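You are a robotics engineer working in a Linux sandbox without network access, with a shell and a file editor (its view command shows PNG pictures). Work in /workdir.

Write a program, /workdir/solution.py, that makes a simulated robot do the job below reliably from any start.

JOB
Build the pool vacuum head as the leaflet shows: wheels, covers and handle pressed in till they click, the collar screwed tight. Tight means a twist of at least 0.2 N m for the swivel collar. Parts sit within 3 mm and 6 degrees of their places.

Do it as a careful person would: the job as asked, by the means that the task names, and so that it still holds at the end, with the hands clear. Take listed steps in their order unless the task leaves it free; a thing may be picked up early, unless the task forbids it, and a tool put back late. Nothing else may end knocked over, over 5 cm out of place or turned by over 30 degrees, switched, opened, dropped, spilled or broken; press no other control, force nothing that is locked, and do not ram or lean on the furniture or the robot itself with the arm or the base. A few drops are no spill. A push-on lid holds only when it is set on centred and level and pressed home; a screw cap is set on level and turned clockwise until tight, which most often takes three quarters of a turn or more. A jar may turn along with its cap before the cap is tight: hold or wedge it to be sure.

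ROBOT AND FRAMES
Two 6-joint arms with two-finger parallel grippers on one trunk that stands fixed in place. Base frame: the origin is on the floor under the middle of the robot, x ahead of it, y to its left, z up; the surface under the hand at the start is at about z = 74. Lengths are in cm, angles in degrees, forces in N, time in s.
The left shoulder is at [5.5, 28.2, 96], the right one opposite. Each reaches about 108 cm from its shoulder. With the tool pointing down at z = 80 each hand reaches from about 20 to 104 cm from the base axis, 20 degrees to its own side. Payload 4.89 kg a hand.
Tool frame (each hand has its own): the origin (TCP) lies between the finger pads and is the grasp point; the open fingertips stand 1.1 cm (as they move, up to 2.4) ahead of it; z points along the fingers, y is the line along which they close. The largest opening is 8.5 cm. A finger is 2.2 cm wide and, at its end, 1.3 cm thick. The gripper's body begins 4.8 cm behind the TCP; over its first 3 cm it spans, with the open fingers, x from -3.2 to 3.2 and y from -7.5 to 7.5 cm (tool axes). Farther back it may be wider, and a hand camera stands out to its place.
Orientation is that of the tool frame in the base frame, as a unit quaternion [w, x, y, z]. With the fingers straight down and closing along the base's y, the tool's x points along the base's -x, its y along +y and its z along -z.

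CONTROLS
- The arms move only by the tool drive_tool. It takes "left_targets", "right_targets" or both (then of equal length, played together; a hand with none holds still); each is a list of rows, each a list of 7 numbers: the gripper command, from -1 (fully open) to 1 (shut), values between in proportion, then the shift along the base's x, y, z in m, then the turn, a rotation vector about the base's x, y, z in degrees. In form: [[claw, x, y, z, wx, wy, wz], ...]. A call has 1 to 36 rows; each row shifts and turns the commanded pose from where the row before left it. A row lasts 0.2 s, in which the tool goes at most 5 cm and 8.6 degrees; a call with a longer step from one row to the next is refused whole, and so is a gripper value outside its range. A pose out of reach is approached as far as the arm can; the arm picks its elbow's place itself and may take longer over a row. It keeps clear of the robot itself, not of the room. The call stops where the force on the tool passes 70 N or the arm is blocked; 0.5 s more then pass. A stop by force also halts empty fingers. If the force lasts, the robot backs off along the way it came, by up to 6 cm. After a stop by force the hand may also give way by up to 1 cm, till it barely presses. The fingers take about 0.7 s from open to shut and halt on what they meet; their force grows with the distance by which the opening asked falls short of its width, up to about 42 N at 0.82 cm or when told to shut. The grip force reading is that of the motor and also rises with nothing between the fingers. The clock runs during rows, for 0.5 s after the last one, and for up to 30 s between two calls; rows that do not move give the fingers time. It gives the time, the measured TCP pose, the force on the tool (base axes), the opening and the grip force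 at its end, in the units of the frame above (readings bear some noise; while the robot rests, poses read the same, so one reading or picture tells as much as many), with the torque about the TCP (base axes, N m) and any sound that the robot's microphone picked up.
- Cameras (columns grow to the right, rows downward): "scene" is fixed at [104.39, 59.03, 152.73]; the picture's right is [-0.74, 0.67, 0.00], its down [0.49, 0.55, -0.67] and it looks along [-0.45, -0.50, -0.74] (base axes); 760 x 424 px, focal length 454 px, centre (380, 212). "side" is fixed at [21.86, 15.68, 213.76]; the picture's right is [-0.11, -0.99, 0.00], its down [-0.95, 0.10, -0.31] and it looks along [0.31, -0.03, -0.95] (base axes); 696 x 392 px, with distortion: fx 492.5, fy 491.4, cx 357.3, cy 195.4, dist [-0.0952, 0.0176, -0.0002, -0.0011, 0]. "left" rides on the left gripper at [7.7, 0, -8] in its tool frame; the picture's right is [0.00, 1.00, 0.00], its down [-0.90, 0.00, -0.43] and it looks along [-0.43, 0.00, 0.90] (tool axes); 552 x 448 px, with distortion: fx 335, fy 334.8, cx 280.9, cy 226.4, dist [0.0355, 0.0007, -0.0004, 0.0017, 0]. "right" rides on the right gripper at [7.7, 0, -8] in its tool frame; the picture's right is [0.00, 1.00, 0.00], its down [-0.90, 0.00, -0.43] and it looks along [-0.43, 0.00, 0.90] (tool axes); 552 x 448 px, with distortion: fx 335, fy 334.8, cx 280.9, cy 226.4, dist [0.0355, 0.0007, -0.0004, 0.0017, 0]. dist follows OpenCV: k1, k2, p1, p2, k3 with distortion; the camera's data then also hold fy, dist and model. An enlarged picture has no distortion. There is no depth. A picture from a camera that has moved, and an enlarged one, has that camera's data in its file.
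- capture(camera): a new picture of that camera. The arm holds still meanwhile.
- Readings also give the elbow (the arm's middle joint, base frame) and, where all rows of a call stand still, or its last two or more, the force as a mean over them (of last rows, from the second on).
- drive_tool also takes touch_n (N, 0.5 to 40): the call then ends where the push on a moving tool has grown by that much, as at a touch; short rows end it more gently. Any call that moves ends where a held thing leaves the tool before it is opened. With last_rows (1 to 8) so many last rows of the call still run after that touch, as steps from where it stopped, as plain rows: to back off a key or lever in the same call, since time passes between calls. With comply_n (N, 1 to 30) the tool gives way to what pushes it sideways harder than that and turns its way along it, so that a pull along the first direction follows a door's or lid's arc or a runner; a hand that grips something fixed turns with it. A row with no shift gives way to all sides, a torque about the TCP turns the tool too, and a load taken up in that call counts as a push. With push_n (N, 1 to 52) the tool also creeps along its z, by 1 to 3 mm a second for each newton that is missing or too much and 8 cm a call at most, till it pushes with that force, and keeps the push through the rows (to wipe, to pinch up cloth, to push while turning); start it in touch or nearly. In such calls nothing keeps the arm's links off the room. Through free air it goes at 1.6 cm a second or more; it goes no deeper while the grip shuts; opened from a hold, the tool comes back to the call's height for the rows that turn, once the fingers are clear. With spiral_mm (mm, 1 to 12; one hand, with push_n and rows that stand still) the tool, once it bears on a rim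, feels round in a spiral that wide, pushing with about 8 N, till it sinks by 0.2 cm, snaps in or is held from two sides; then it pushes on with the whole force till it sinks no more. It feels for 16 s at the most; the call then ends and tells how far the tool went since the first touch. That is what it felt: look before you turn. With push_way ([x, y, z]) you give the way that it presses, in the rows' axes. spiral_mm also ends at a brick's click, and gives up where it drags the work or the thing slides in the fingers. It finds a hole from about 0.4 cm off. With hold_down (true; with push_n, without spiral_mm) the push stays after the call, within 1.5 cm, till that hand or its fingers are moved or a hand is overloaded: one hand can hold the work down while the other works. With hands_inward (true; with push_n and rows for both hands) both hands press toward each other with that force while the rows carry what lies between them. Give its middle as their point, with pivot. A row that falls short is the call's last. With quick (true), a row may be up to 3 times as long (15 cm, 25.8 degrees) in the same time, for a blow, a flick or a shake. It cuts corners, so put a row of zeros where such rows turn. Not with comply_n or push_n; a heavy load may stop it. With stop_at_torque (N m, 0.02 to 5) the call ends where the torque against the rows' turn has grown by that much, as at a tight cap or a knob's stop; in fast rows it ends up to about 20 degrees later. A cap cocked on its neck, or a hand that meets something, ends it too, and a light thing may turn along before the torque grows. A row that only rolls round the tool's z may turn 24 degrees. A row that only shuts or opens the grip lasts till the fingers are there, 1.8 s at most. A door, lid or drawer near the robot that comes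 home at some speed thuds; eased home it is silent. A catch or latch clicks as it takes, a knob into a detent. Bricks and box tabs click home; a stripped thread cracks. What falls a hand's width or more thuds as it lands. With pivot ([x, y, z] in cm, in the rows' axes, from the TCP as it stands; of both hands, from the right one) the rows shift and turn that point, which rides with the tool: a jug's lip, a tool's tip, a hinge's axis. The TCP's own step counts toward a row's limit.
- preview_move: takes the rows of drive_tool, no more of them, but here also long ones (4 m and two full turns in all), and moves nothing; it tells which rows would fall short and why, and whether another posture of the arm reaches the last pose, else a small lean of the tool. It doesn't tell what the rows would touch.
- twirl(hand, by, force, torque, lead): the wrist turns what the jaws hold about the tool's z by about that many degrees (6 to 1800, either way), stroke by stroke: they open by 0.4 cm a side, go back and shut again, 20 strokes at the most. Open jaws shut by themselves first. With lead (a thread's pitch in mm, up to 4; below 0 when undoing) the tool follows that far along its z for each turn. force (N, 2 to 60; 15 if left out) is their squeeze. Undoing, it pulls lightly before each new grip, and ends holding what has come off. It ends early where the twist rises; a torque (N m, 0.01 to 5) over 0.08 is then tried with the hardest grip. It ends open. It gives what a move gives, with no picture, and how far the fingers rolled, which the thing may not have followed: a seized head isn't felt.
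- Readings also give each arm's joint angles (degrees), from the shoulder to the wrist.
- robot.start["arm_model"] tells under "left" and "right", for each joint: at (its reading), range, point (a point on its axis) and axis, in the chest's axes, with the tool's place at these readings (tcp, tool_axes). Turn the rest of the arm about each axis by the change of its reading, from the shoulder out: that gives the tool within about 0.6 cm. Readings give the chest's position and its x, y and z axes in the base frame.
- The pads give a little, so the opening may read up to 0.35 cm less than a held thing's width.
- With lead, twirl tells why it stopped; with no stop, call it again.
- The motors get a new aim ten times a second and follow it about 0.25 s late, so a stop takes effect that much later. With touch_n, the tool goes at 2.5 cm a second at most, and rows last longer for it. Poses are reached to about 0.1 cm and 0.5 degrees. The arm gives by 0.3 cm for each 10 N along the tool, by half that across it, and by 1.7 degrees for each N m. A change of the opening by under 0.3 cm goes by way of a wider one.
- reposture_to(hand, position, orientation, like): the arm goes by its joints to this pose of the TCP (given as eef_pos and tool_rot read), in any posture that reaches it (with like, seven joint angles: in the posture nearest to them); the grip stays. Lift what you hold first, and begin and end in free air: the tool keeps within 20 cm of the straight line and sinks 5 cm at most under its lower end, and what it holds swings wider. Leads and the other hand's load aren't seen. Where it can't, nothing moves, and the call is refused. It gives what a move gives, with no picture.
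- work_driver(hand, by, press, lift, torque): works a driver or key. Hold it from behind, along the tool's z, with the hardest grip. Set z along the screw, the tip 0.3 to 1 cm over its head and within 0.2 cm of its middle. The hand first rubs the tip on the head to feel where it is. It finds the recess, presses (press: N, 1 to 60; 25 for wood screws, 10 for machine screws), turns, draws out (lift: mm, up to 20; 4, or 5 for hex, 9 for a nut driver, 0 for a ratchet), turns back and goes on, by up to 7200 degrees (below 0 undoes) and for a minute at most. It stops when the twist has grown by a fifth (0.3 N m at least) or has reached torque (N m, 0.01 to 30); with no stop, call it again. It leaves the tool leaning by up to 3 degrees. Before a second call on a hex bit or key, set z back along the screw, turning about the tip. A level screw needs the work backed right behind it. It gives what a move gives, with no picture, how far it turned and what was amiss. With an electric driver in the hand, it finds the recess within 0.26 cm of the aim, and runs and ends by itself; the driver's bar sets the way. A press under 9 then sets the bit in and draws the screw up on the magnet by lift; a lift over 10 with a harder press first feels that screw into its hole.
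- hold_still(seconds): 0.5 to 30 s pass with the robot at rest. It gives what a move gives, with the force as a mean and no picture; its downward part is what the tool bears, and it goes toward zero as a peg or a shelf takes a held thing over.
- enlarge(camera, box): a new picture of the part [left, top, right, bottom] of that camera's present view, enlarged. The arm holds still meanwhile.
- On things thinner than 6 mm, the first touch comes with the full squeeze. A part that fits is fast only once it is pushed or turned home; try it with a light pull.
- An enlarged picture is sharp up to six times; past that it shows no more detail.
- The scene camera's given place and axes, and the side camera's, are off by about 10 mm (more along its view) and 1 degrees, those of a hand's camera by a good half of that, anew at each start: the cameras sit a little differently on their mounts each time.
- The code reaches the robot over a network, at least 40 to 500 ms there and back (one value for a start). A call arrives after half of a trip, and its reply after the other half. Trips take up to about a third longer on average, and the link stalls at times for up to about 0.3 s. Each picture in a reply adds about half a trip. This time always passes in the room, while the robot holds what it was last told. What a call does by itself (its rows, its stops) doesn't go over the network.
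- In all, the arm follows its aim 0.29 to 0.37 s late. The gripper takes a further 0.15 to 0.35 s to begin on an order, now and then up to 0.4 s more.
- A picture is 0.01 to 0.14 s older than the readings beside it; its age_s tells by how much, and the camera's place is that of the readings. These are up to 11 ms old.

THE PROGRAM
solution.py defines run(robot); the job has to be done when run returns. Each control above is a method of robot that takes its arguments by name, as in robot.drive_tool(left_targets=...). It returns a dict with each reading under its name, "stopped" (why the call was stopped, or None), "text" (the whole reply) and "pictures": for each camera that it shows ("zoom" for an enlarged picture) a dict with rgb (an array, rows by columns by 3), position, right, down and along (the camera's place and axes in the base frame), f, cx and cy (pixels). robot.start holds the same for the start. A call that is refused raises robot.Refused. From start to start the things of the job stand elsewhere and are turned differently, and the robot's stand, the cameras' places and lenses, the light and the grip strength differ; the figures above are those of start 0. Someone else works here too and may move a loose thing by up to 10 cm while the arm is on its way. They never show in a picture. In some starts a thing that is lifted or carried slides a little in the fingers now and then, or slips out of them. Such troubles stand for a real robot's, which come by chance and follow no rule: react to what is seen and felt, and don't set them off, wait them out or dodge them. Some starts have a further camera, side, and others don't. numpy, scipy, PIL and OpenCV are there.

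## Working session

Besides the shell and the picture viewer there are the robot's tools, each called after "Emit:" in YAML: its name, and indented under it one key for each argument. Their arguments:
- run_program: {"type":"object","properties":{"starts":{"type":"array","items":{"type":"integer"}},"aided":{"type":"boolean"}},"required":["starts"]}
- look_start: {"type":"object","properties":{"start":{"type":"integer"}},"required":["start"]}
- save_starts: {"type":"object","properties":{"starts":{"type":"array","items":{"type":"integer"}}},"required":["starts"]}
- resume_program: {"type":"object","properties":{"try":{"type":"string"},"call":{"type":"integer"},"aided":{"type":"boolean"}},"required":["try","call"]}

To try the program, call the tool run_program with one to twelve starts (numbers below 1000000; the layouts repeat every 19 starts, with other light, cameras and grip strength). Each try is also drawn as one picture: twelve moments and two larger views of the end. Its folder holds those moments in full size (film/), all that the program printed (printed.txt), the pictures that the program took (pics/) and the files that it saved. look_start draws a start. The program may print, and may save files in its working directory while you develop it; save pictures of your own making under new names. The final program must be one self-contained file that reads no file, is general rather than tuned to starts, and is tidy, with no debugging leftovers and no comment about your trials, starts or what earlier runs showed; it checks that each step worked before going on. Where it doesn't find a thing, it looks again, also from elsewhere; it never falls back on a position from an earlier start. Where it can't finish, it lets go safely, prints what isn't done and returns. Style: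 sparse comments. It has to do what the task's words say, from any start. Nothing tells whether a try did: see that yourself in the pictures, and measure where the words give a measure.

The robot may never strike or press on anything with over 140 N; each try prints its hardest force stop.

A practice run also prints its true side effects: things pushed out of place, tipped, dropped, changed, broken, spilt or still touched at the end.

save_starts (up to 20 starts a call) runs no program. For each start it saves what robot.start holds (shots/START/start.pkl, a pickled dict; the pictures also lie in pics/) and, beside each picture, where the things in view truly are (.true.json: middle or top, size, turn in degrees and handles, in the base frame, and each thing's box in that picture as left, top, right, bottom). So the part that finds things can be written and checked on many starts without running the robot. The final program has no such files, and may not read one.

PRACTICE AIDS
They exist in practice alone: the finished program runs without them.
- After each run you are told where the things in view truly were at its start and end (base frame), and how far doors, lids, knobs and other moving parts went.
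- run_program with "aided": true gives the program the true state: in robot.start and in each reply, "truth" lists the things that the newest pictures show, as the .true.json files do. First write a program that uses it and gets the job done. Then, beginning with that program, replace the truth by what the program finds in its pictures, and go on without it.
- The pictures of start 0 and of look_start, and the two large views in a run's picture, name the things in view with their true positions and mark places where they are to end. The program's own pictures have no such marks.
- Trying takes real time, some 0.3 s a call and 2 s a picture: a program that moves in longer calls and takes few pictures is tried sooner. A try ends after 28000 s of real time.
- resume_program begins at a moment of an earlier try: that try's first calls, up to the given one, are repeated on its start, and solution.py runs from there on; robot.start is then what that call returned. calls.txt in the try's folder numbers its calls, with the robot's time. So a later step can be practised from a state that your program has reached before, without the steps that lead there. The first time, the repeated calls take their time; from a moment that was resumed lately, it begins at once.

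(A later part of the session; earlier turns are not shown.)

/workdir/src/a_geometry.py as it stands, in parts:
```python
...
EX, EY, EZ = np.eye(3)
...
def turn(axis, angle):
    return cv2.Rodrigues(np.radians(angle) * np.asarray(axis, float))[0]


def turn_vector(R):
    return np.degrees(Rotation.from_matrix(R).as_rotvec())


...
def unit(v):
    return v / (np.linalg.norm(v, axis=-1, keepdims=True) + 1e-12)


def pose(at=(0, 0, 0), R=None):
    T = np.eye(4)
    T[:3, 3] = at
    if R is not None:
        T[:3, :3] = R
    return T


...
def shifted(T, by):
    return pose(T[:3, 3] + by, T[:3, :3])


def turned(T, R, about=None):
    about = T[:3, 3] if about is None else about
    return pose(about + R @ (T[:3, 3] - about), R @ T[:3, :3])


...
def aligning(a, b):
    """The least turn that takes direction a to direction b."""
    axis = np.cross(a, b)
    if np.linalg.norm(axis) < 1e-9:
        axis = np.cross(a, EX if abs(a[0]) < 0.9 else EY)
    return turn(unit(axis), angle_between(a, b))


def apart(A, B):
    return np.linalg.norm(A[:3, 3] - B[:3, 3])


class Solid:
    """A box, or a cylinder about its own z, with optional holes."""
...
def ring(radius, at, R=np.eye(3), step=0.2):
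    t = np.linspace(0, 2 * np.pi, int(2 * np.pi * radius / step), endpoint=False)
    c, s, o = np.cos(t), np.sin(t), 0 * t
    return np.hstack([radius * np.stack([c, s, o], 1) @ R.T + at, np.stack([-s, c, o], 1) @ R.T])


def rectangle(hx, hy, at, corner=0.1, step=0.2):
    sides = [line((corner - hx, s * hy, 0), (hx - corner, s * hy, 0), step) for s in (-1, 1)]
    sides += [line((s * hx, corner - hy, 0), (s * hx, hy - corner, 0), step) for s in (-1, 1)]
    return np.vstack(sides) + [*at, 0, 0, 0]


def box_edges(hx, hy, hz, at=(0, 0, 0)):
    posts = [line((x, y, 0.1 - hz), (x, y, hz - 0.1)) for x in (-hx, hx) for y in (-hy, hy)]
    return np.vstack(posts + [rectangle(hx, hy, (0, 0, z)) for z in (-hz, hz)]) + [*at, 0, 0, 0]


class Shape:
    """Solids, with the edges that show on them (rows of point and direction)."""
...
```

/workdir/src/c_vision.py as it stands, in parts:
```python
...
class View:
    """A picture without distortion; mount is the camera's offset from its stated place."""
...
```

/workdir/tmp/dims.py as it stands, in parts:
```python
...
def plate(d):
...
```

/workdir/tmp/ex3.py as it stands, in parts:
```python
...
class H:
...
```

View /workdir/tmp/a.png

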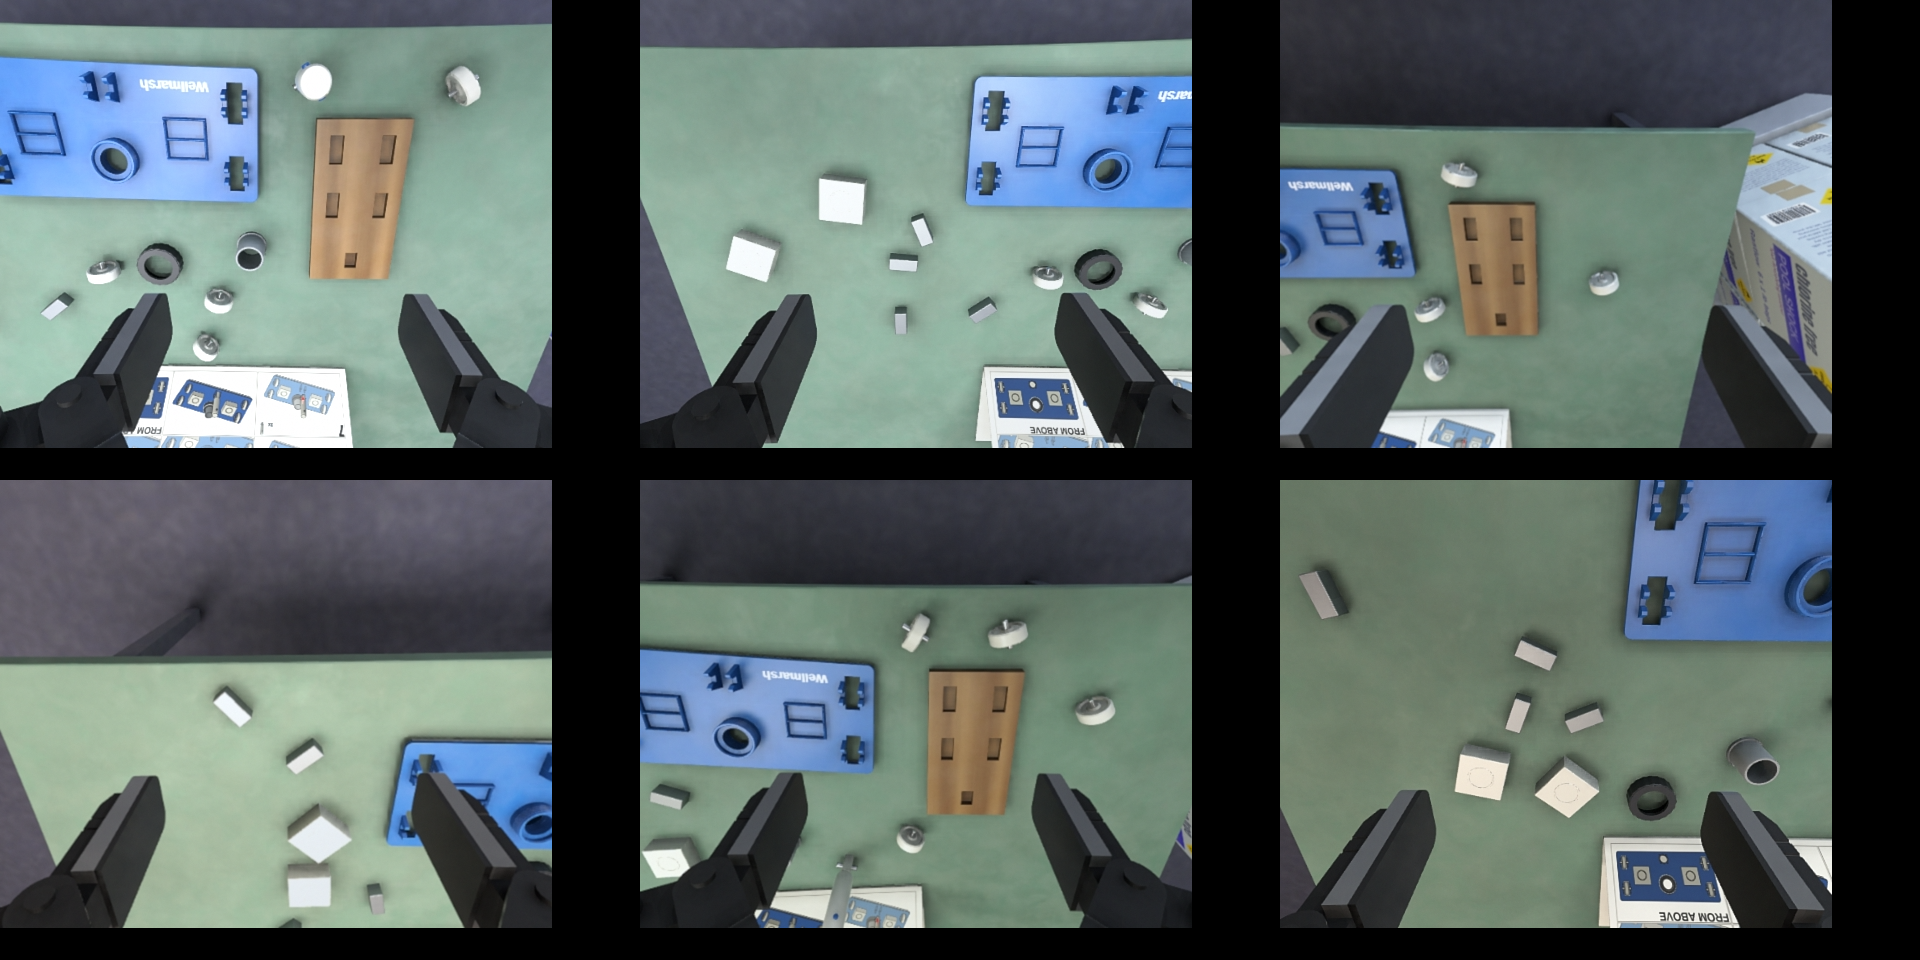

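```bash
cd /workdir; cat > src/b_parts.py <<'EOF'


# ---------------------------------------------------------------- the kit

PLATE_HEIGHT = 1.4
SLOTS = [(x, y) for x in (-14, 14) for y in (-4, 4)]
BAYS = (-8.3, 8.3)
BOSS, FORK = (0, 2.6), (0, -5.2)
ALONG_X, ALONG_Y = turn(EY, 90), turn(EX, 90)


def plate_shape():
    """Origin in the middle of the top face, x along its length, y toward the boss."""
    holes = [Solid((0.873, 2.163, 2), (x, y, 0)) for x, y in SLOTS] + [Solid((1.54, 3), (*BOSS, 0))]
    solids = [Solid((16.48, 7.57, 0.235), (0, 0, -0.235), holes=holes),
              Solid((2.49, 0.85), (*BOSS, 0.85), holes=[holes[-1], Solid((2.11, 1), (*BOSS, 2.15))])]
    edges = [rectangle(16.48, 7.57, (0, 0, z), 1.2, 0.4) for z in (0, -0.47)]
    edges += [rectangle(0.873, 2.163, (x, y, 0)) for x, y in SLOTS]
    edges += [ring(r, (*BOSS, z)) for r, z in ((2.43, 1.7), (2.233, 1.7), (2.11, 1.15), (1.54, 1.15), (2.49, 0))]
    for x, y, z in [(*slot, 1.455) for slot in SLOTS] + [(*FORK, 2.22)]:
        for side in (x - 1.12, x + 1.12):
            solids += [Solid((0.28, 1.4, 0.35), (side, y, 0.35)), Solid((0.28, 1.0, z / 2), (side, y, z / 2))]
            edges += [rectangle(0.245, 0.162, (side, y + s, z), 0.03, 0.1) for s in (-0.827, 0.827)]
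    for x in BAYS:
        solids.append(Solid((2.375, 2.375, 0.23), (x, 0, 0.23), holes=[Solid((2.087, 2.087, 1), (x, 0, 0))]))
        edges += [rectangle(2.375, 2.375, (x, 0, 0)), rectangle(2.087, 2.087, (x, 0, 0), 0.3)]
    return Shape(solids, edges)


def wheel_shape():
    tyre, axle = Solid((2.0, 0.55), R=ALONG_X), Solid((0.3, 1.58), R=ALONG_X)
    rim = Solid((1.846, 0.704), R=ALONG_X, holes=[Solid((1.6, 1), R=ALONG_X)])
    rings = ((2.0, 0.55, 0.2), (1.846, 0.704, 0.2), (1.6, 0.704, 0.2), (0.3, 1.58, 0.1))
    edges = [ring(r, (s * x, 0, 0), ALONG_X, step) for r, x, step in rings for s in (-1, 1)]
    return Shape([tyre, rim, axle], edges, [tyre, axle])


def weight_shape():
    return Shape([Solid((2.0, 0.9, 0.9))], [box_edges(2.0, 0.9, 0.9)])


def cover_shape():
    shell = Solid((2.8, 2.8, 1.15), holes=[Solid((2.45, 2.45, 1.15), (0, 0, -0.35))])
    return Shape([shell], [box_edges(2.8, 2.8, 1.15), rectangle(2.45, 2.45, (0, 0, -1.15))])


def swivel_shape():
    bore = [Solid((1.546, 3))]
    tube, flange = Solid((1.85, 2.0), holes=bore), Solid((2.05, 0.245), (0, 0, -1.755), holes=bore)
    rings = ((1.76, 2), (1.546, 2), (1.546, -2), (2.05, -2), (2.05, -1.51), (1.85, -1.51))
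    return Shape([tube, flange], [ring(r, (0, 0, z)) for r, z in rings], [tube, flange])


def collar_shape():
    body = Solid((2.87, 0.91), holes=[Solid((1.91, 2)), Solid((2.55, 0.91), (0, 0, -0.35))])
    rings = ((2.87, 0.91), (1.91, 0.91), (1.91, 0.56), (2.87, -0.91), (2.55, -0.91))
    return Shape([body], [ring(r, (0, 0, z)) for r, z in rings], [body])


def handle_shape():
    shaft = Solid((1.35, 4.1), (0, 0, 1.8))
    pin, buttons = Solid((0.28, 1.56), (0, 0, -4.5), ALONG_X), Solid((0.34, 1.6), (0, 0, 3.9), ALONG_Y)
    edges = [box_edges(0.69, 1.06, 1.6, (0, 0, -4.3)), ring(1.24, (0, 0, 5.9))]
    for s in (-1, 1):
        edges += [ring(0.28, (s * 1.56, 0, -4.5), ALONG_X, 0.1), ring(0.34, (0, s * 1.6, 3.9), ALONG_Y, 0.1)]
    return Shape([shaft, pin, buttons, Solid((0.69, 1.06, 1.8), (0, 0, -4.1))], edges, [shaft, pin, buttons])


def turns(axis, count):
    return [turn(axis, 360 * k / count) for k in range(count)]


class Kind:
    """A sort of part, with its origin in its middle and its axes as it sits on the plate.

    seats: its places on the plate; rise: how far above a seat it first can touch;
    likes: the turns that map it onto itself; rests: how it can lie, the upright way first;
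    grips: (point, closing direction, width, cost).
    """

    def __init__(self, name, shape, seats, rise, likes, rests, grips, clicks=False):
        self.name, self.shape, self.rise, self.clicks = name, shape, rise, clicks
        self.seats = [pose(at) for at in seats]
        self.likes = np.array([pose(R=R) for R in likes])
        self.rests = [pose(-(shape.skin @ R[2]).min() * EZ, R) for R in [np.eye(3), *rests]]
        self.grips = grips


PLATE = plate_shape()
HOLDER = Shape([Solid((5.5, 10.75, 0.65), (0, 0, 0.65))], [box_edges(5.5, 10.75, 0.65, (0, 0, 0.65))])
TIPPED = [turn(EY, 90), turn(EY, 180)]
WHEEL = Kind('wheel', wheel_shape(), [(x, y, 0.7) for x, y in SLOTS], 2.75,
             [a @ b for a in turns(EZ, 2) for b in turns(EX, 30)], [turn(EY, 61)],
             [((0, 0, 0), EY, 3.95, 0), ((0, 0, 0), EX, 3.15, 20)], clicks=True)
WEIGHT = Kind('weight', weight_shape(), [(x, y, 0.9) for x in BAYS for y in (1.1, -1.1)], 1.8,
              [a @ b for a in turns(EZ, 2) for b in turns(EX, 4)], TIPPED[:1],
              [((0, 0, 0), EX, 4.0, 0), ((0, 0, 0), EY, 1.8, 20)])
COVER = Kind('cover', cover_shape(), [(x, 0, 1.15) for x in BAYS], 1.8, turns(EZ, 4), TIPPED,
             [((0, 0, z), EY, 5.6, 30 * abs(z)) for z in (0, 0.6, -0.6)], clicks=True)
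SWIVEL = Kind('swivel', swivel_shape(), [(*BOSS, 3.15)], 0.6, turns(EZ, 24), [turn(EY, 87), turn(EY, 180)],
              [((0, 0, 0.3), EY, 3.7, 0)])
COLLAR = Kind('collar', collar_shape(), [(*BOSS, 1.15)], 4.9, turns(EZ, 24), TIPPED,
              [((0, 0, z), EY, 5.85, 30 * abs(z)) for z in (0, 0.6, -0.6)])
HANDLE = Kind('handle', handle_shape(), [(*FORK, 5.9)], 2.25, turns(EZ, 2),
              [turn(EY, 90) @ turn(EZ, a) for a in (45, 135, 0, 90)],
              [((0, 0, 2.4), EX, 2.7, 0)] + [((0, 0, 0.6), R @ EX, 2.7, 10) for R in turns(EZ, 24)[:12]], clicks=True)
KINDS = (WHEEL, WEIGHT, COVER, SWIVEL, COLLAR, HANDLE)
EOF
cat > src/d_arm.py <<'EOF'


# ---------------------------------------------------------------- arms

DOWN = np.diag([-1.0, 1, -1])
CAMERA_AT, CAMERA_AXIS = np.array([7.7, 0, -8]), unit(np.array([-0.43, 0, 0.9]))
UPPER_ARM, FOREARM, ARM_OFFSET, WRIST_LINK, WRIST_BACK = 42.5, 39.2, 13.4, 10.0, 24.2
WIDEST = 8.5


def fingertip(gap):
    return 2.42 - 0.0315 * max(gap - 2, 0) ** 2


def gripper(gap):
    """Fingers, knuckles, body and camera in the tool frame."""
    tip, solids = fingertip(gap), []
    for s in (-1, 1):
        solids += [Solid((1.1, 0.675, 1.9), (0, s * (gap / 2 + 0.675), tip - 1.9)),
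                   Solid((1.8, 1.5, 1.2), (0, s * (gap / 2 + 1.7), tip - 4.7))]
    return Shape(solids + [Solid((2.0, 1.6, 3.0), (0, s * 5.9, -6.6)) for s in (-1, 1)] + [
        Solid((3.2, 4.3, 3.0), (0, 0, -7.8)), Solid((4.5, 5.0), (0, 0, -15.0)),
        Solid((1.5, 2.0, 2.3), (-4.0, 0, -10.2)), Solid((3.7, 2.2, 2.5), (6.7, 0, -9.7))])


GRIPPERS = {quarter: gripper(quarter / 4) for quarter in range(35)}


def gripper_at(gap):
    return GRIPPERS[int(np.clip(round(4 * gap), 0, 34))]


def facing(yaw, pitch=0, roll=0):
    """A tool orientation; a positive pitch turns the fingers toward the camera's side."""
    return turn(EZ, yaw) @ turn(EY, pitch) @ turn(EX, roll) @ DOWN


def lean_and_yaw(T):
    lean = aligning(-EZ, T[:3, 2])
    flat = lean.T @ T[:3, :3] @ DOWN
    return turn_vector(lean), np.degrees(np.arctan2(flat[1, 0], flat[0, 0]))


def looking_at(target, distance, R):
    return pose(target - R @ (CAMERA_AT + distance * CAMERA_AXIS), R)


class Trouble(Exception):
    """A step did not go as planned."""


class Rig:
    """The robot and its newest readings."""

    def __init__(self, robot):
        self.robot, self.reading, self.mover = robot, robot.start, None

    def call(self, control, **arguments):
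        try:
            reply = getattr(self.robot, control)(**arguments)
        except self.robot.Refused as refusal:
            raise Trouble(f'{control} was refused: {refusal}') from refusal
        if 'left_eef_pos' in reply:
            self.reading = reply
        return reply


class Hand:
    def __init__(self, rig, side):
        self.rig, self.side = rig, side
        self.sign = 1 if side == 'left' else -1
        self.base = np.array(rig.reading['chest position']) + rig.reading['arm_model'][side]['point'][0]
        self.mount = np.eye(4)
        self.opening = WIDEST
        self.aim = self.T
        self.heard = ''

    def read(self, name):
        return self.rig.reading[f'{self.side}_{name}']

    @property
    def T(self):
        w, *v = self.read('tool_rot')
        return pose(self.read('eef_pos'), Rotation.from_quat([*v, w]).as_matrix())

    @property
    def gap(self):
        return self.read('finger_gap')

    def solve(self, T):
        """For tool poses: whether each is in reach, the wound-up yaw, and points along wrist and forearm."""
        z = T[..., :3, 2]
        wrist = T[..., :3, 3] - WRIST_BACK * z - self.base
        far = np.maximum(np.hypot(wrist[..., 0], wrist[..., 1]), ARM_OFFSET)
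        heading = np.arctan2(wrist[..., 1], wrist[..., 0]) + self.sign * np.arcsin(ARM_OFFSET / far)
        left = np.stack([-np.sin(heading), np.cos(heading), 0 * heading], -1)
        link = unit(np.cross(z, left))
        knee = wrist - WRIST_LINK * link
        end = knee + self.sign * ARM_OFFSET * left
        span = np.linalg.norm(end, axis=-1)
        bend = (span ** 2 - UPPER_ARM ** 2 - FOREARM ** 2) / (2 * UPPER_ARM * FOREARM)
        roll = np.degrees(np.arctan2((link * T[..., :3, 1]).sum(-1), -(link * T[..., :3, 0]).sum(-1)))
        fine = (bend < np.cos(np.radians(16))) & (bend > np.cos(np.radians(155))) & (np.abs(roll) < 168)
        joints = np.stack([wrist, knee, (knee + end) / 2, end, 0.85 * end + 6 * EZ], -2) + self.base
        return fine, np.degrees(heading) - roll, joints

    def between(self, A, B, step):
        """Poses on the straight way from A to B, turning the way that the wrist has room for."""
        (lean_a, yaw_a), (lean_b, yaw_b) = lean_and_yaw(A), lean_and_yaw(B)
        spin = yaw_b - yaw_a
        spin += 360 * round((self.solve(B)[1] - self.solve(A)[1] - spin) / 360)
        count = int(np.ceil(max(apart(A, B) / step, np.hypot(spin, np.linalg.norm(lean_b - lean_a)) / 8, 1)))
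        return [pose(A[:3, 3] + t * (B[:3, 3] - A[:3, 3]),
                     turn(lean_a + t * (lean_b - lean_a), 1) @ facing(yaw_a + t * spin))
                for t in np.arange(1, count + 1) / count]

    def take_over(self):
        """While the other arm moves, this one's aim is reset to where it stands."""
        if self.rig.mover is not self:
            self.rig.mover, self.aim = self, self.T

    def drive(self, rows, **options):
        claw = 1 - 2 * self.opening / WIDEST
        rows = [[float(value) for value in (claw, *row)] for row in rows]
        reply = self.rig.call('drive_tool', **{f'{self.side}_targets': rows}, **options)
        self.heard += str(reply.get('heard') or '')
        return reply['stopped']

    def follow(self, poses, **options):
        """Drives through the poses; returns why it stopped short, if it did."""
        self.take_over()
        for first in range(0, len(poses), 36):
            path = [self.aim] + poses[first:first + 36]
            stopped = self.drive([np.r_[(B[:3, 3] - A[:3, 3]) / 100, turn_vector(B[:3, :3] @ A[:3, :3].T)]
                                  for A, B in zip(path, path[1:])], **options)
            if stopped:
                self.settle(min(path, key=lambda T: apart(T, self.T)), unit(path[-1][:3, 3] - path[0][:3, 3]))
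                return stopped
            self.settle(path[-1])
        return None

    def settle(self, goal, stopped_along=np.zeros(3)):
        """Each move lands a little off by chance, so only part of the miss is taken as lasting."""
        miss = self.T[:3, 3] - goal[:3, 3]
        askew = turn_vector(self.T[:3, :3] @ goal[:3, :3].T)
        if np.linalg.norm(miss) > 1.5 or np.linalg.norm(askew) > 3:
            self.aim = self.T
        else:
            short = (miss @ stopped_along) * stopped_along
            self.aim = turned(shifted(goal, short + 0.35 * (miss - short)), turn(askew, 0.35))

    def go(self, T, step=4.5, **options):
        self.take_over()
        return self.follow(self.between(self.aim, T, step), **options)

    def grip(self, opening):
        self.take_over()
        self.opening = float(np.clip(opening, 0, WIDEST))
        self.drive([np.zeros(6)])

    def view(self, picture=None):
        picture = picture or self.rig.call('capture', camera=self.side)['pictures'][self.side]
        return View(picture, self.mount, [(gripper_at(self.gap), self.T)])
EOF
cat > tmp/t_ik.py <<'EOF'
import pickle,time
t=time.time()
for f in ('a_geometry','b_parts','c_vision','d_arm'): exec(open(f'src/{f}.py').read())
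print(time.time()-t)
class Rb: pass
log=pickle.load(open('runs/004_start0/log.pkl','rb'))
rb=Rb(); rb.start=pickle.load(open('shots/0/start.pkl','rb')); rig=Rig(rb); H={s:Hand(rig,s) for s in('left','right')}
for l in log:
    rig.reading=l['last']; h=H[l['hand']]; j=h.read('joint angles'); ok,w,J=h.solve(h.T)
    print(h.side,ok,round(w,1),round(h.sign*(j[6]-j[0]),1),round(lean_and_yaw(h.T)[1],1),j)
for k in KINDS: print(k.name,len(k.shape.skin),[round(r[2,3],2) for r in k.rests])
print(len(PLATE.skin),len(gripper_at(4).skin))
EOF
python3 tmp/t_ik.py
```

```text
1.3328301906585693
left True -1.8 -1.8 -0.1 [18.2, 31.9, 0.0, 62.7, 70.2, 82.4, 16.4]
left True -1.8 -1.8 -0.1 [18.2, 31.9, 0.0, 62.7, 70.2, 82.4, 16.4]
left True -1.8 -1.8 -0.1 [18.2, 31.9, 0.0, 62.7, 70.2, 82.4, 16.4]
left True 89.8 89.8 89.8 [29.4, 21.5, 0.0, 82.4, 104.4, 89.6, 119.2]
left True -90.0 -90.0 -90.0 [14.5, 9.3, 0.0, 98.4, 107.4, 90.5, -75.5]
left True -0.7 -0.7 0.0 [7.3, 23.4, 0.0, 92.8, 90.7, 87.0, 6.6]
left True -91.6 -91.6 -90.0 [-17.5, 3.9, 0.0, 125.9, 122.0, 66.8, -109.1]
left True -1.5 -1.5 0.1 [18.5, -16.0, 0.0, 148.4, 155.6, 97.7, 17.0]
left True -3.0 -2.9 -0.4 [40.7, 0.1, 0.0, 134.0, 153.1, 105.6, 37.8]
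left True -90.1 -90.1 -89.8 [-3.4, 2.8, 0.0, 124.3, 125.7, 65.8, -93.5]
left True -1.9 -2.0 -0.1 [19.5, 29.7, 0.0, 83.6, 89.1, 81.7, 17.5]
left True -1.1 -1.2 0.5 [17.6, 38.4, 0.0, 69.2, 83.2, 82.6, 16.4]
left True -90.2 -90.3 -90.1 [-1.4, 13.8, 0.0, 113.7, 126.9, 65.7, -91.7]
left True -91.2 -91.2 -90.2 [-11.4, 8.5, 0.0, 119.2, 122.5, 66.1, -102.6]
left True -0.9 -0.9 0.2 [11.5, 30.6, 0.0, 81.9, 87.4, 85.0, 10.6]
left True -1.0 -1.0 -0.2 [8.3, 10.4, 0.0, 126.6, 161.2, 93.4, 7.3]
left True -2.0 -2.0 -0.1 [22.2, 21.1, 0.0, 112.9, 157.1, 99.0, 20.2]
left True -1.1 -1.0 0.1 [12.9, 61.5, 0.0, 28.3, 64.5, 84.4, 11.9]
left False -1.2 -1.3 0.2 [16.5, 72.9, 0.0, 4.4, 53.3, 83.0, 15.2]
left True -2.2 -2.1 0.0 [28.8, 25.7, 0.0, 103.5, 150.6, 101.5, 26.7]
left True 0.4 0.4 0.4 [-1.4, -49.2, 0.0, 149.1, 124.0, 89.5, -1.0]
left True -60.5 -60.5 -59.1 [-46.1, -27.9, 0.0, 134.7, 100.0, 66.2, -106.6]
left True 28.9 28.9 31.2 [30.3, -19.9, 0.0, 135.6, 127.7, 111.3, 59.2]
left True 0.2 0.2 0.1 [-0.6, 12.3, 0.0, 86.4, 73.0, 90.3, -0.4]
right True 0.5 0.6 -0.1 [5.8, 0.6, 0.0, 140.5, 165.4, 92.6, 5.2]
right True 1.6 1.7 0.1 [18.9, 11.9, 0.0, 126.3, 161.4, 97.4, 17.2]
wheel 234 [np.float64(2.0), np.float64(1.49)]
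weight 92 [np.float64(0.9), np.float64(2.0)]
cover 184 [np.float64(1.15), np.float64(2.8), np.float64(1.15)]
swivel 270 [np.float64(2.0), np.float64(2.15), np.float64(2.0)]
collar 226 [np.float64(0.91), np.float64(2.87), np.float64(0.91)]
handle 318 [np.float64(5.9), np.float64(1.35), np.float64(1.35), np.float64(1.56), np.float64(1.6)]
1004 2746
```

```bash
cd /workdir; cat > tmp/t_col.py <<'EOF'
import pickle,json
for f in ('a_geometry','b_parts','c_vision'): exec(open(f'src/{f}.py').read())
for s in range(19):
    d=pickle.load(open(f'shots/{s}/start.pkl','rb'))
    for c in ('left','right','scene'):
        v=View(d['pictures'][c],np.eye(4)); L=np.log(v.smooth+8)
        g=L[...,1]-(L[...,0]+L[...,2])/2; b=L[...,2]-L[...,0]; y=v.smooth.mean(2)
        th=json.load(open(f'shots/{s}/pics/000_{c}.true.json'))['things']
        tab=(g>0.08)&(b<0.3)
        out=f"{s:2d} {c:5s} table g{np.percentile(g[tab],[10,50,90]).round(2)} b{np.percentile(b[tab],[10,90]).round(2)} y{np.percentile(y[tab],[10,90]).round(0)}"
        seen=set()
        for t in th:
            n=t['name'].split()[-1]
            if n in seen or n in('wheel','handle','swivel'): continue
            l,tp,r,bt=t['box']; 
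            if l<3 or tp<3 or r>v.size[0]-3 or bt>290: continue
            sl=(slice(tp,bt),slice(l,r)); m=g[sl]<np.median(g[tab])*.5
            if m.sum()<20: continue
            seen.add(n); out+=f" | {n} g{np.median(g[sl][m]):.2f} b{np.median(b[sl][m]):.2f} y{np.median(y[sl][m]):.0f}"
        print(out)
EOF
python3 tmp/t_col.py
```

```text
Traceback (most recent call last):
  File "/workdir/tmp/t_col.py", line 15, in <module>
    l,tp,r,bt=t['box'];
              ~^^^^^^^
KeyError: 'box'
```

```bash
cd /workdir; sed -i "s/if n in seen or/if 'box' not in t or n in seen or/" tmp/t_col.py; python3 tmp/t_col.py
```

```text
 0 left  table g[0.12 0.13 0.15] b[0.08 0.12] y[132. 181.] | collar g0.00 b0.07 y129 | holder g0.03 b-0.42 y146
 0 right table g[0.12 0.13 0.15] b[0.07 0.1 ] y[141. 167.] | weight g0.01 b0.06 y224 | cover g0.01 b0.03 y250 | collar g0.01 b0.08 y83
 0 scene table g[0.11 0.12 0.14] b[0.05 0.09] y[118. 147.] | plate g0.01 b0.92 y113 | weight g0.01 b0.05 y164 | cover g0.01 b-0.00 y227 | collar g0.01 b0.05 y84
 1 left  table g[0.12 0.13 0.15] b[0.04 0.08] y[ 91. 118.]
 1 right table g[0.12 0.14 0.15] b[-0.06 -0.02] y[ 89. 112.] | weight g-0.00 b-0.07 y164 | collar g0.00 b-0.10 y80
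 1 scene table g[0.13 0.15 0.16] b[-0.03  0.02] y[ 81. 102.] | weight g0.01 b-0.00 y109 | cover g0.02 b-0.09 y182 | holder g0.01 b-0.48 y79
 2 left  table g[0.1  0.11 0.12] b[0.08 0.11] y[161. 203.]
 2 right table g[0.12 0.13 0.14] b[0.04 0.07] y[146. 191.] | weight g0.02 b-0.01 y243 | cover g0.01 b-0.01 y253
 2 scene table g[0.1  0.11 0.12] b[0.1  0.13] y[140. 169.] | weight g0.02 b0.09 y174 | cover g0.01 b0.02 y240 | collar g0.01 b0.09 y85
 3 left  table g[0.13 0.15 0.16] b[0.   0.05] y[138. 172.]
 3 right table g[0.14 0.15 0.16] b[-0.14 -0.1 ] y[119. 143.] | weight g0.02 b-0.13 y189
 3 scene table g[0.15 0.16 0.17] b[-0.    0.04] y[139. 165.] | weight g0.04 b-0.00 y176 | cover g0.00 b-0.00 y254 | collar g0.05 b-0.00 y67
 4 left  table g[0.11 0.12 0.14] b[0.12 0.17] y[113. 152.] | weight g0.01 b0.08 y201
 4 right table g[0.11 0.12 0.13] b[0.12 0.15] y[142. 180.] | weight g-0.01 b0.13 y198
 4 scene table g[0.11 0.12 0.13] b[0.12 0.15] y[147. 170.] | plate g-0.02 b0.81 y162 | weight g0.01 b0.12 y169 | cover g0.01 b0.02 y231 | collar g0.02 b0.11 y76
 5 left  table g[0.14 0.16 0.17] b[0.03 0.09] y[104. 126.]
 5 right table g[0.15 0.17 0.18] b[-0.    0.06] y[ 96. 122.] | weight g0.03 b-0.02 y153
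 5 scene table g[0.14 0.16 0.17] b[-0.03  0.07] y[ 90. 113.] | plate g0.01 b0.80 y95 | weight g0.01 b0.07 y105 | collar g0.03 b-0.00 y65 | holder g0.03 b-0.53 y95
 6 left  table g[0.1  0.11 0.13] b[-0.16 -0.12] y[138. 175.]
 6 right table g[0.12 0.13 0.14] b[-0.04 -0.01] y[141. 179.] | weight g0.01 b0.04 y246
 6 scene table g[0.11 0.12 0.14] b[-0.08 -0.04] y[119. 145.] | plate g-0.02 b0.71 y129 | weight g-0.00 b-0.08 y169 | collar g0.00 b-0.08 y69 | holder g0.03 b-0.66 y114
 7 left  table g[0.12 0.14 0.15] b[0.1  0.16] y[129. 169.]
 7 right table g[0.12 0.13 0.14] b[0.04 0.08] y[136. 164.] | weight g0.00 b0.00 y228 | cover g0.01 b-0.01 y254
 7 scene table g[0.12 0.13 0.15] b[0.09 0.14] y[133. 154.] | weight g0.02 b0.07 y188 | cover g0.01 b0.01 y237 | collar g0.02 b0.07 y85
 8 left  table g[0.14 0.16 0.18] b[0.02 0.06] y[ 97. 135.]
 8 right table g[0.14 0.15 0.16] b[-0.03  0.  ] y[107. 150.] | weight g0.02 b-0.03 y205 | cover g0.02 b-0.05 y245
 8 scene table g[0.14 0.16 0.17] b[-0.05 -0.01] y[101. 143.] | weight g0.03 b-0.05 y163 | cover g0.04 b-0.05 y102 | collar g0.04 b-0.07 y66
 9 left  table g[0.13 0.14 0.16] b[0.01 0.07] y[114. 150.]
 9 right table g[0.11 0.12 0.13] b[-0.02  0.02] y[144. 189.] | weight g0.00 b-0.00 y254
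 9 scene table g[0.12 0.13 0.14] b[-0.03  0.02] y[104. 129.] | plate g-0.06 b0.51 y131 | weight g0.01 b-0.03 y135 | cover g0.00 b-0.07 y219 | collar g0.02 b-0.05 y66
10 left  table g[0.12 0.13 0.15] b[0.1  0.16] y[130. 175.]
10 right table g[0.13 0.14 0.16] b[0.13 0.17] y[122. 165.]
10 scene table g[0.14 0.15 0.17] b[0.16 0.19] y[137. 173.] | plate g0.01 b0.67 y164 | weight g0.04 b0.15 y153 | cover g0.02 b0.03 y250 | collar g0.04 b0.15 y93
11 left  table g[0.11 0.13 0.14] b[-0.08 -0.03] y[113. 143.]
11 right table g[0.14 0.15 0.16] b[-0.01  0.02] y[112. 140.] | weight g0.01 b-0.03 y210 | cover g0.01 b-0.03 y252 | collar g0.01 b-0.01 y73
11 scene table g[0.13 0.15 0.17] b[-0.02  0.03] y[113. 143.] | plate g0.03 b0.88 y121 | weight g0.03 b-0.01 y127 | cover g0.03 b-0.07 y226 | collar g0.03 b-0.02 y74
12 left  table g[0.15 0.16 0.18] b[0.05 0.1 ] y[ 88. 113.] | holder g0.04 b-0.49 y95
12 right table g[0.15 0.16 0.17] b[0.09 0.13] y[113. 142.] | weight g0.03 b0.06 y196
12 scene table g[0.14 0.16 0.18] b[0.04 0.08] y[136. 169.] | plate g0.04 b0.92 y139 | weight g0.04 b0.04 y138 | cover g0.00 b0.00 y254 | collar g0.04 b0.04 y73
13 left  table g[0.13 0.15 0.17] b[0.04 0.1 ] y[ 95. 122.]
13 right table g[0.13 0.14 0.16] b[-0.05  0.  ] y[101. 123.] | weight g-0.00 b-0.07 y140
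13 scene table g[0.13 0.14 0.16] b[-0.01  0.08] y[117. 146.] | plate g0.00 b0.81 y128 | weight g0.01 b-0.01 y115
14 left  table g[0.13 0.14 0.16] b[-0.05  0.01] y[113. 152.]
14 right table g[0.13 0.14 0.16] b[-0.05 -0.  ] y[102. 127.] | weight g0.01 b-0.06 y182 | cover g0.02 b-0.10 y209
14 scene table g[0.13 0.15 0.16] b[-0.08 -0.02] y[110. 133.] | weight g0.01 b-0.02 y149 | collar g0.02 b-0.07 y69 | holder g0.03 b-0.56 y99
15 left  table g[0.13 0.15 0.17] b[0.01 0.05] y[104. 126.] | collar g0.01 b-0.01 y77 | holder g0.02 b-0.51 y112
15 right table g[0.15 0.16 0.17] b[-0.02  0.01] y[115. 144.] | weight g0.02 b-0.01 y170 | cover g0.03 b-0.08 y247
15 scene table g[0.15 0.17 0.19] b[0.02 0.07] y[ 99. 127.] | weight g0.03 b0.04 y139 | collar g0.04 b0.04 y61 | holder g0.06 b-0.54 y107
16 left  table g[0.14 0.15 0.17] b[-0.02  0.03] y[124. 157.]
16 right table g[0.13 0.14 0.15] b[-0.    0.04] y[131. 168.] | weight g0.01 b0.02 y220
16 scene table g[0.14 0.15 0.17] b[0.03 0.08] y[123. 145.] | plate g0.02 b0.84 y133 | weight g0.02 b0.06 y148 | cover g0.03 b0.01 y233
17 left  table g[0.15 0.17 0.18] b[0.01 0.06] y[ 84. 109.] | holder g0.04 b-0.50 y96
17 right table g[0.16 0.18 0.19] b[0.03 0.07] y[ 75. 106.] | weight g0.04 b0.02 y142 | cover g0.05 b-0.05 y165 | collar g0.04 b0.02 y59
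17 scene table g[0.13 0.15 0.16] b[-0.02  0.02] y[102. 136.] | plate g-0.02 b0.65 y126 | weight g0.01 b0.01 y170 | cover g0.02 b-0.09 y193 | holder g0.02 b-0.43 y126
18 left  table g[0.12 0.13 0.14] b[0.04 0.08] y[112. 146.]
18 right table g[0.12 0.13 0.14] b[0.09 0.12] y[137. 171.] | weight g0.01 b0.06 y246
18 scene table g[0.11 0.13 0.14] b[0.09 0.13] y[105. 133.] | plate g-0.03 b0.71 y127 | weight g0.02 b0.10 y126 | cover g0.01 b0.04 y207 | collar g0.02 b0.08 y68
```

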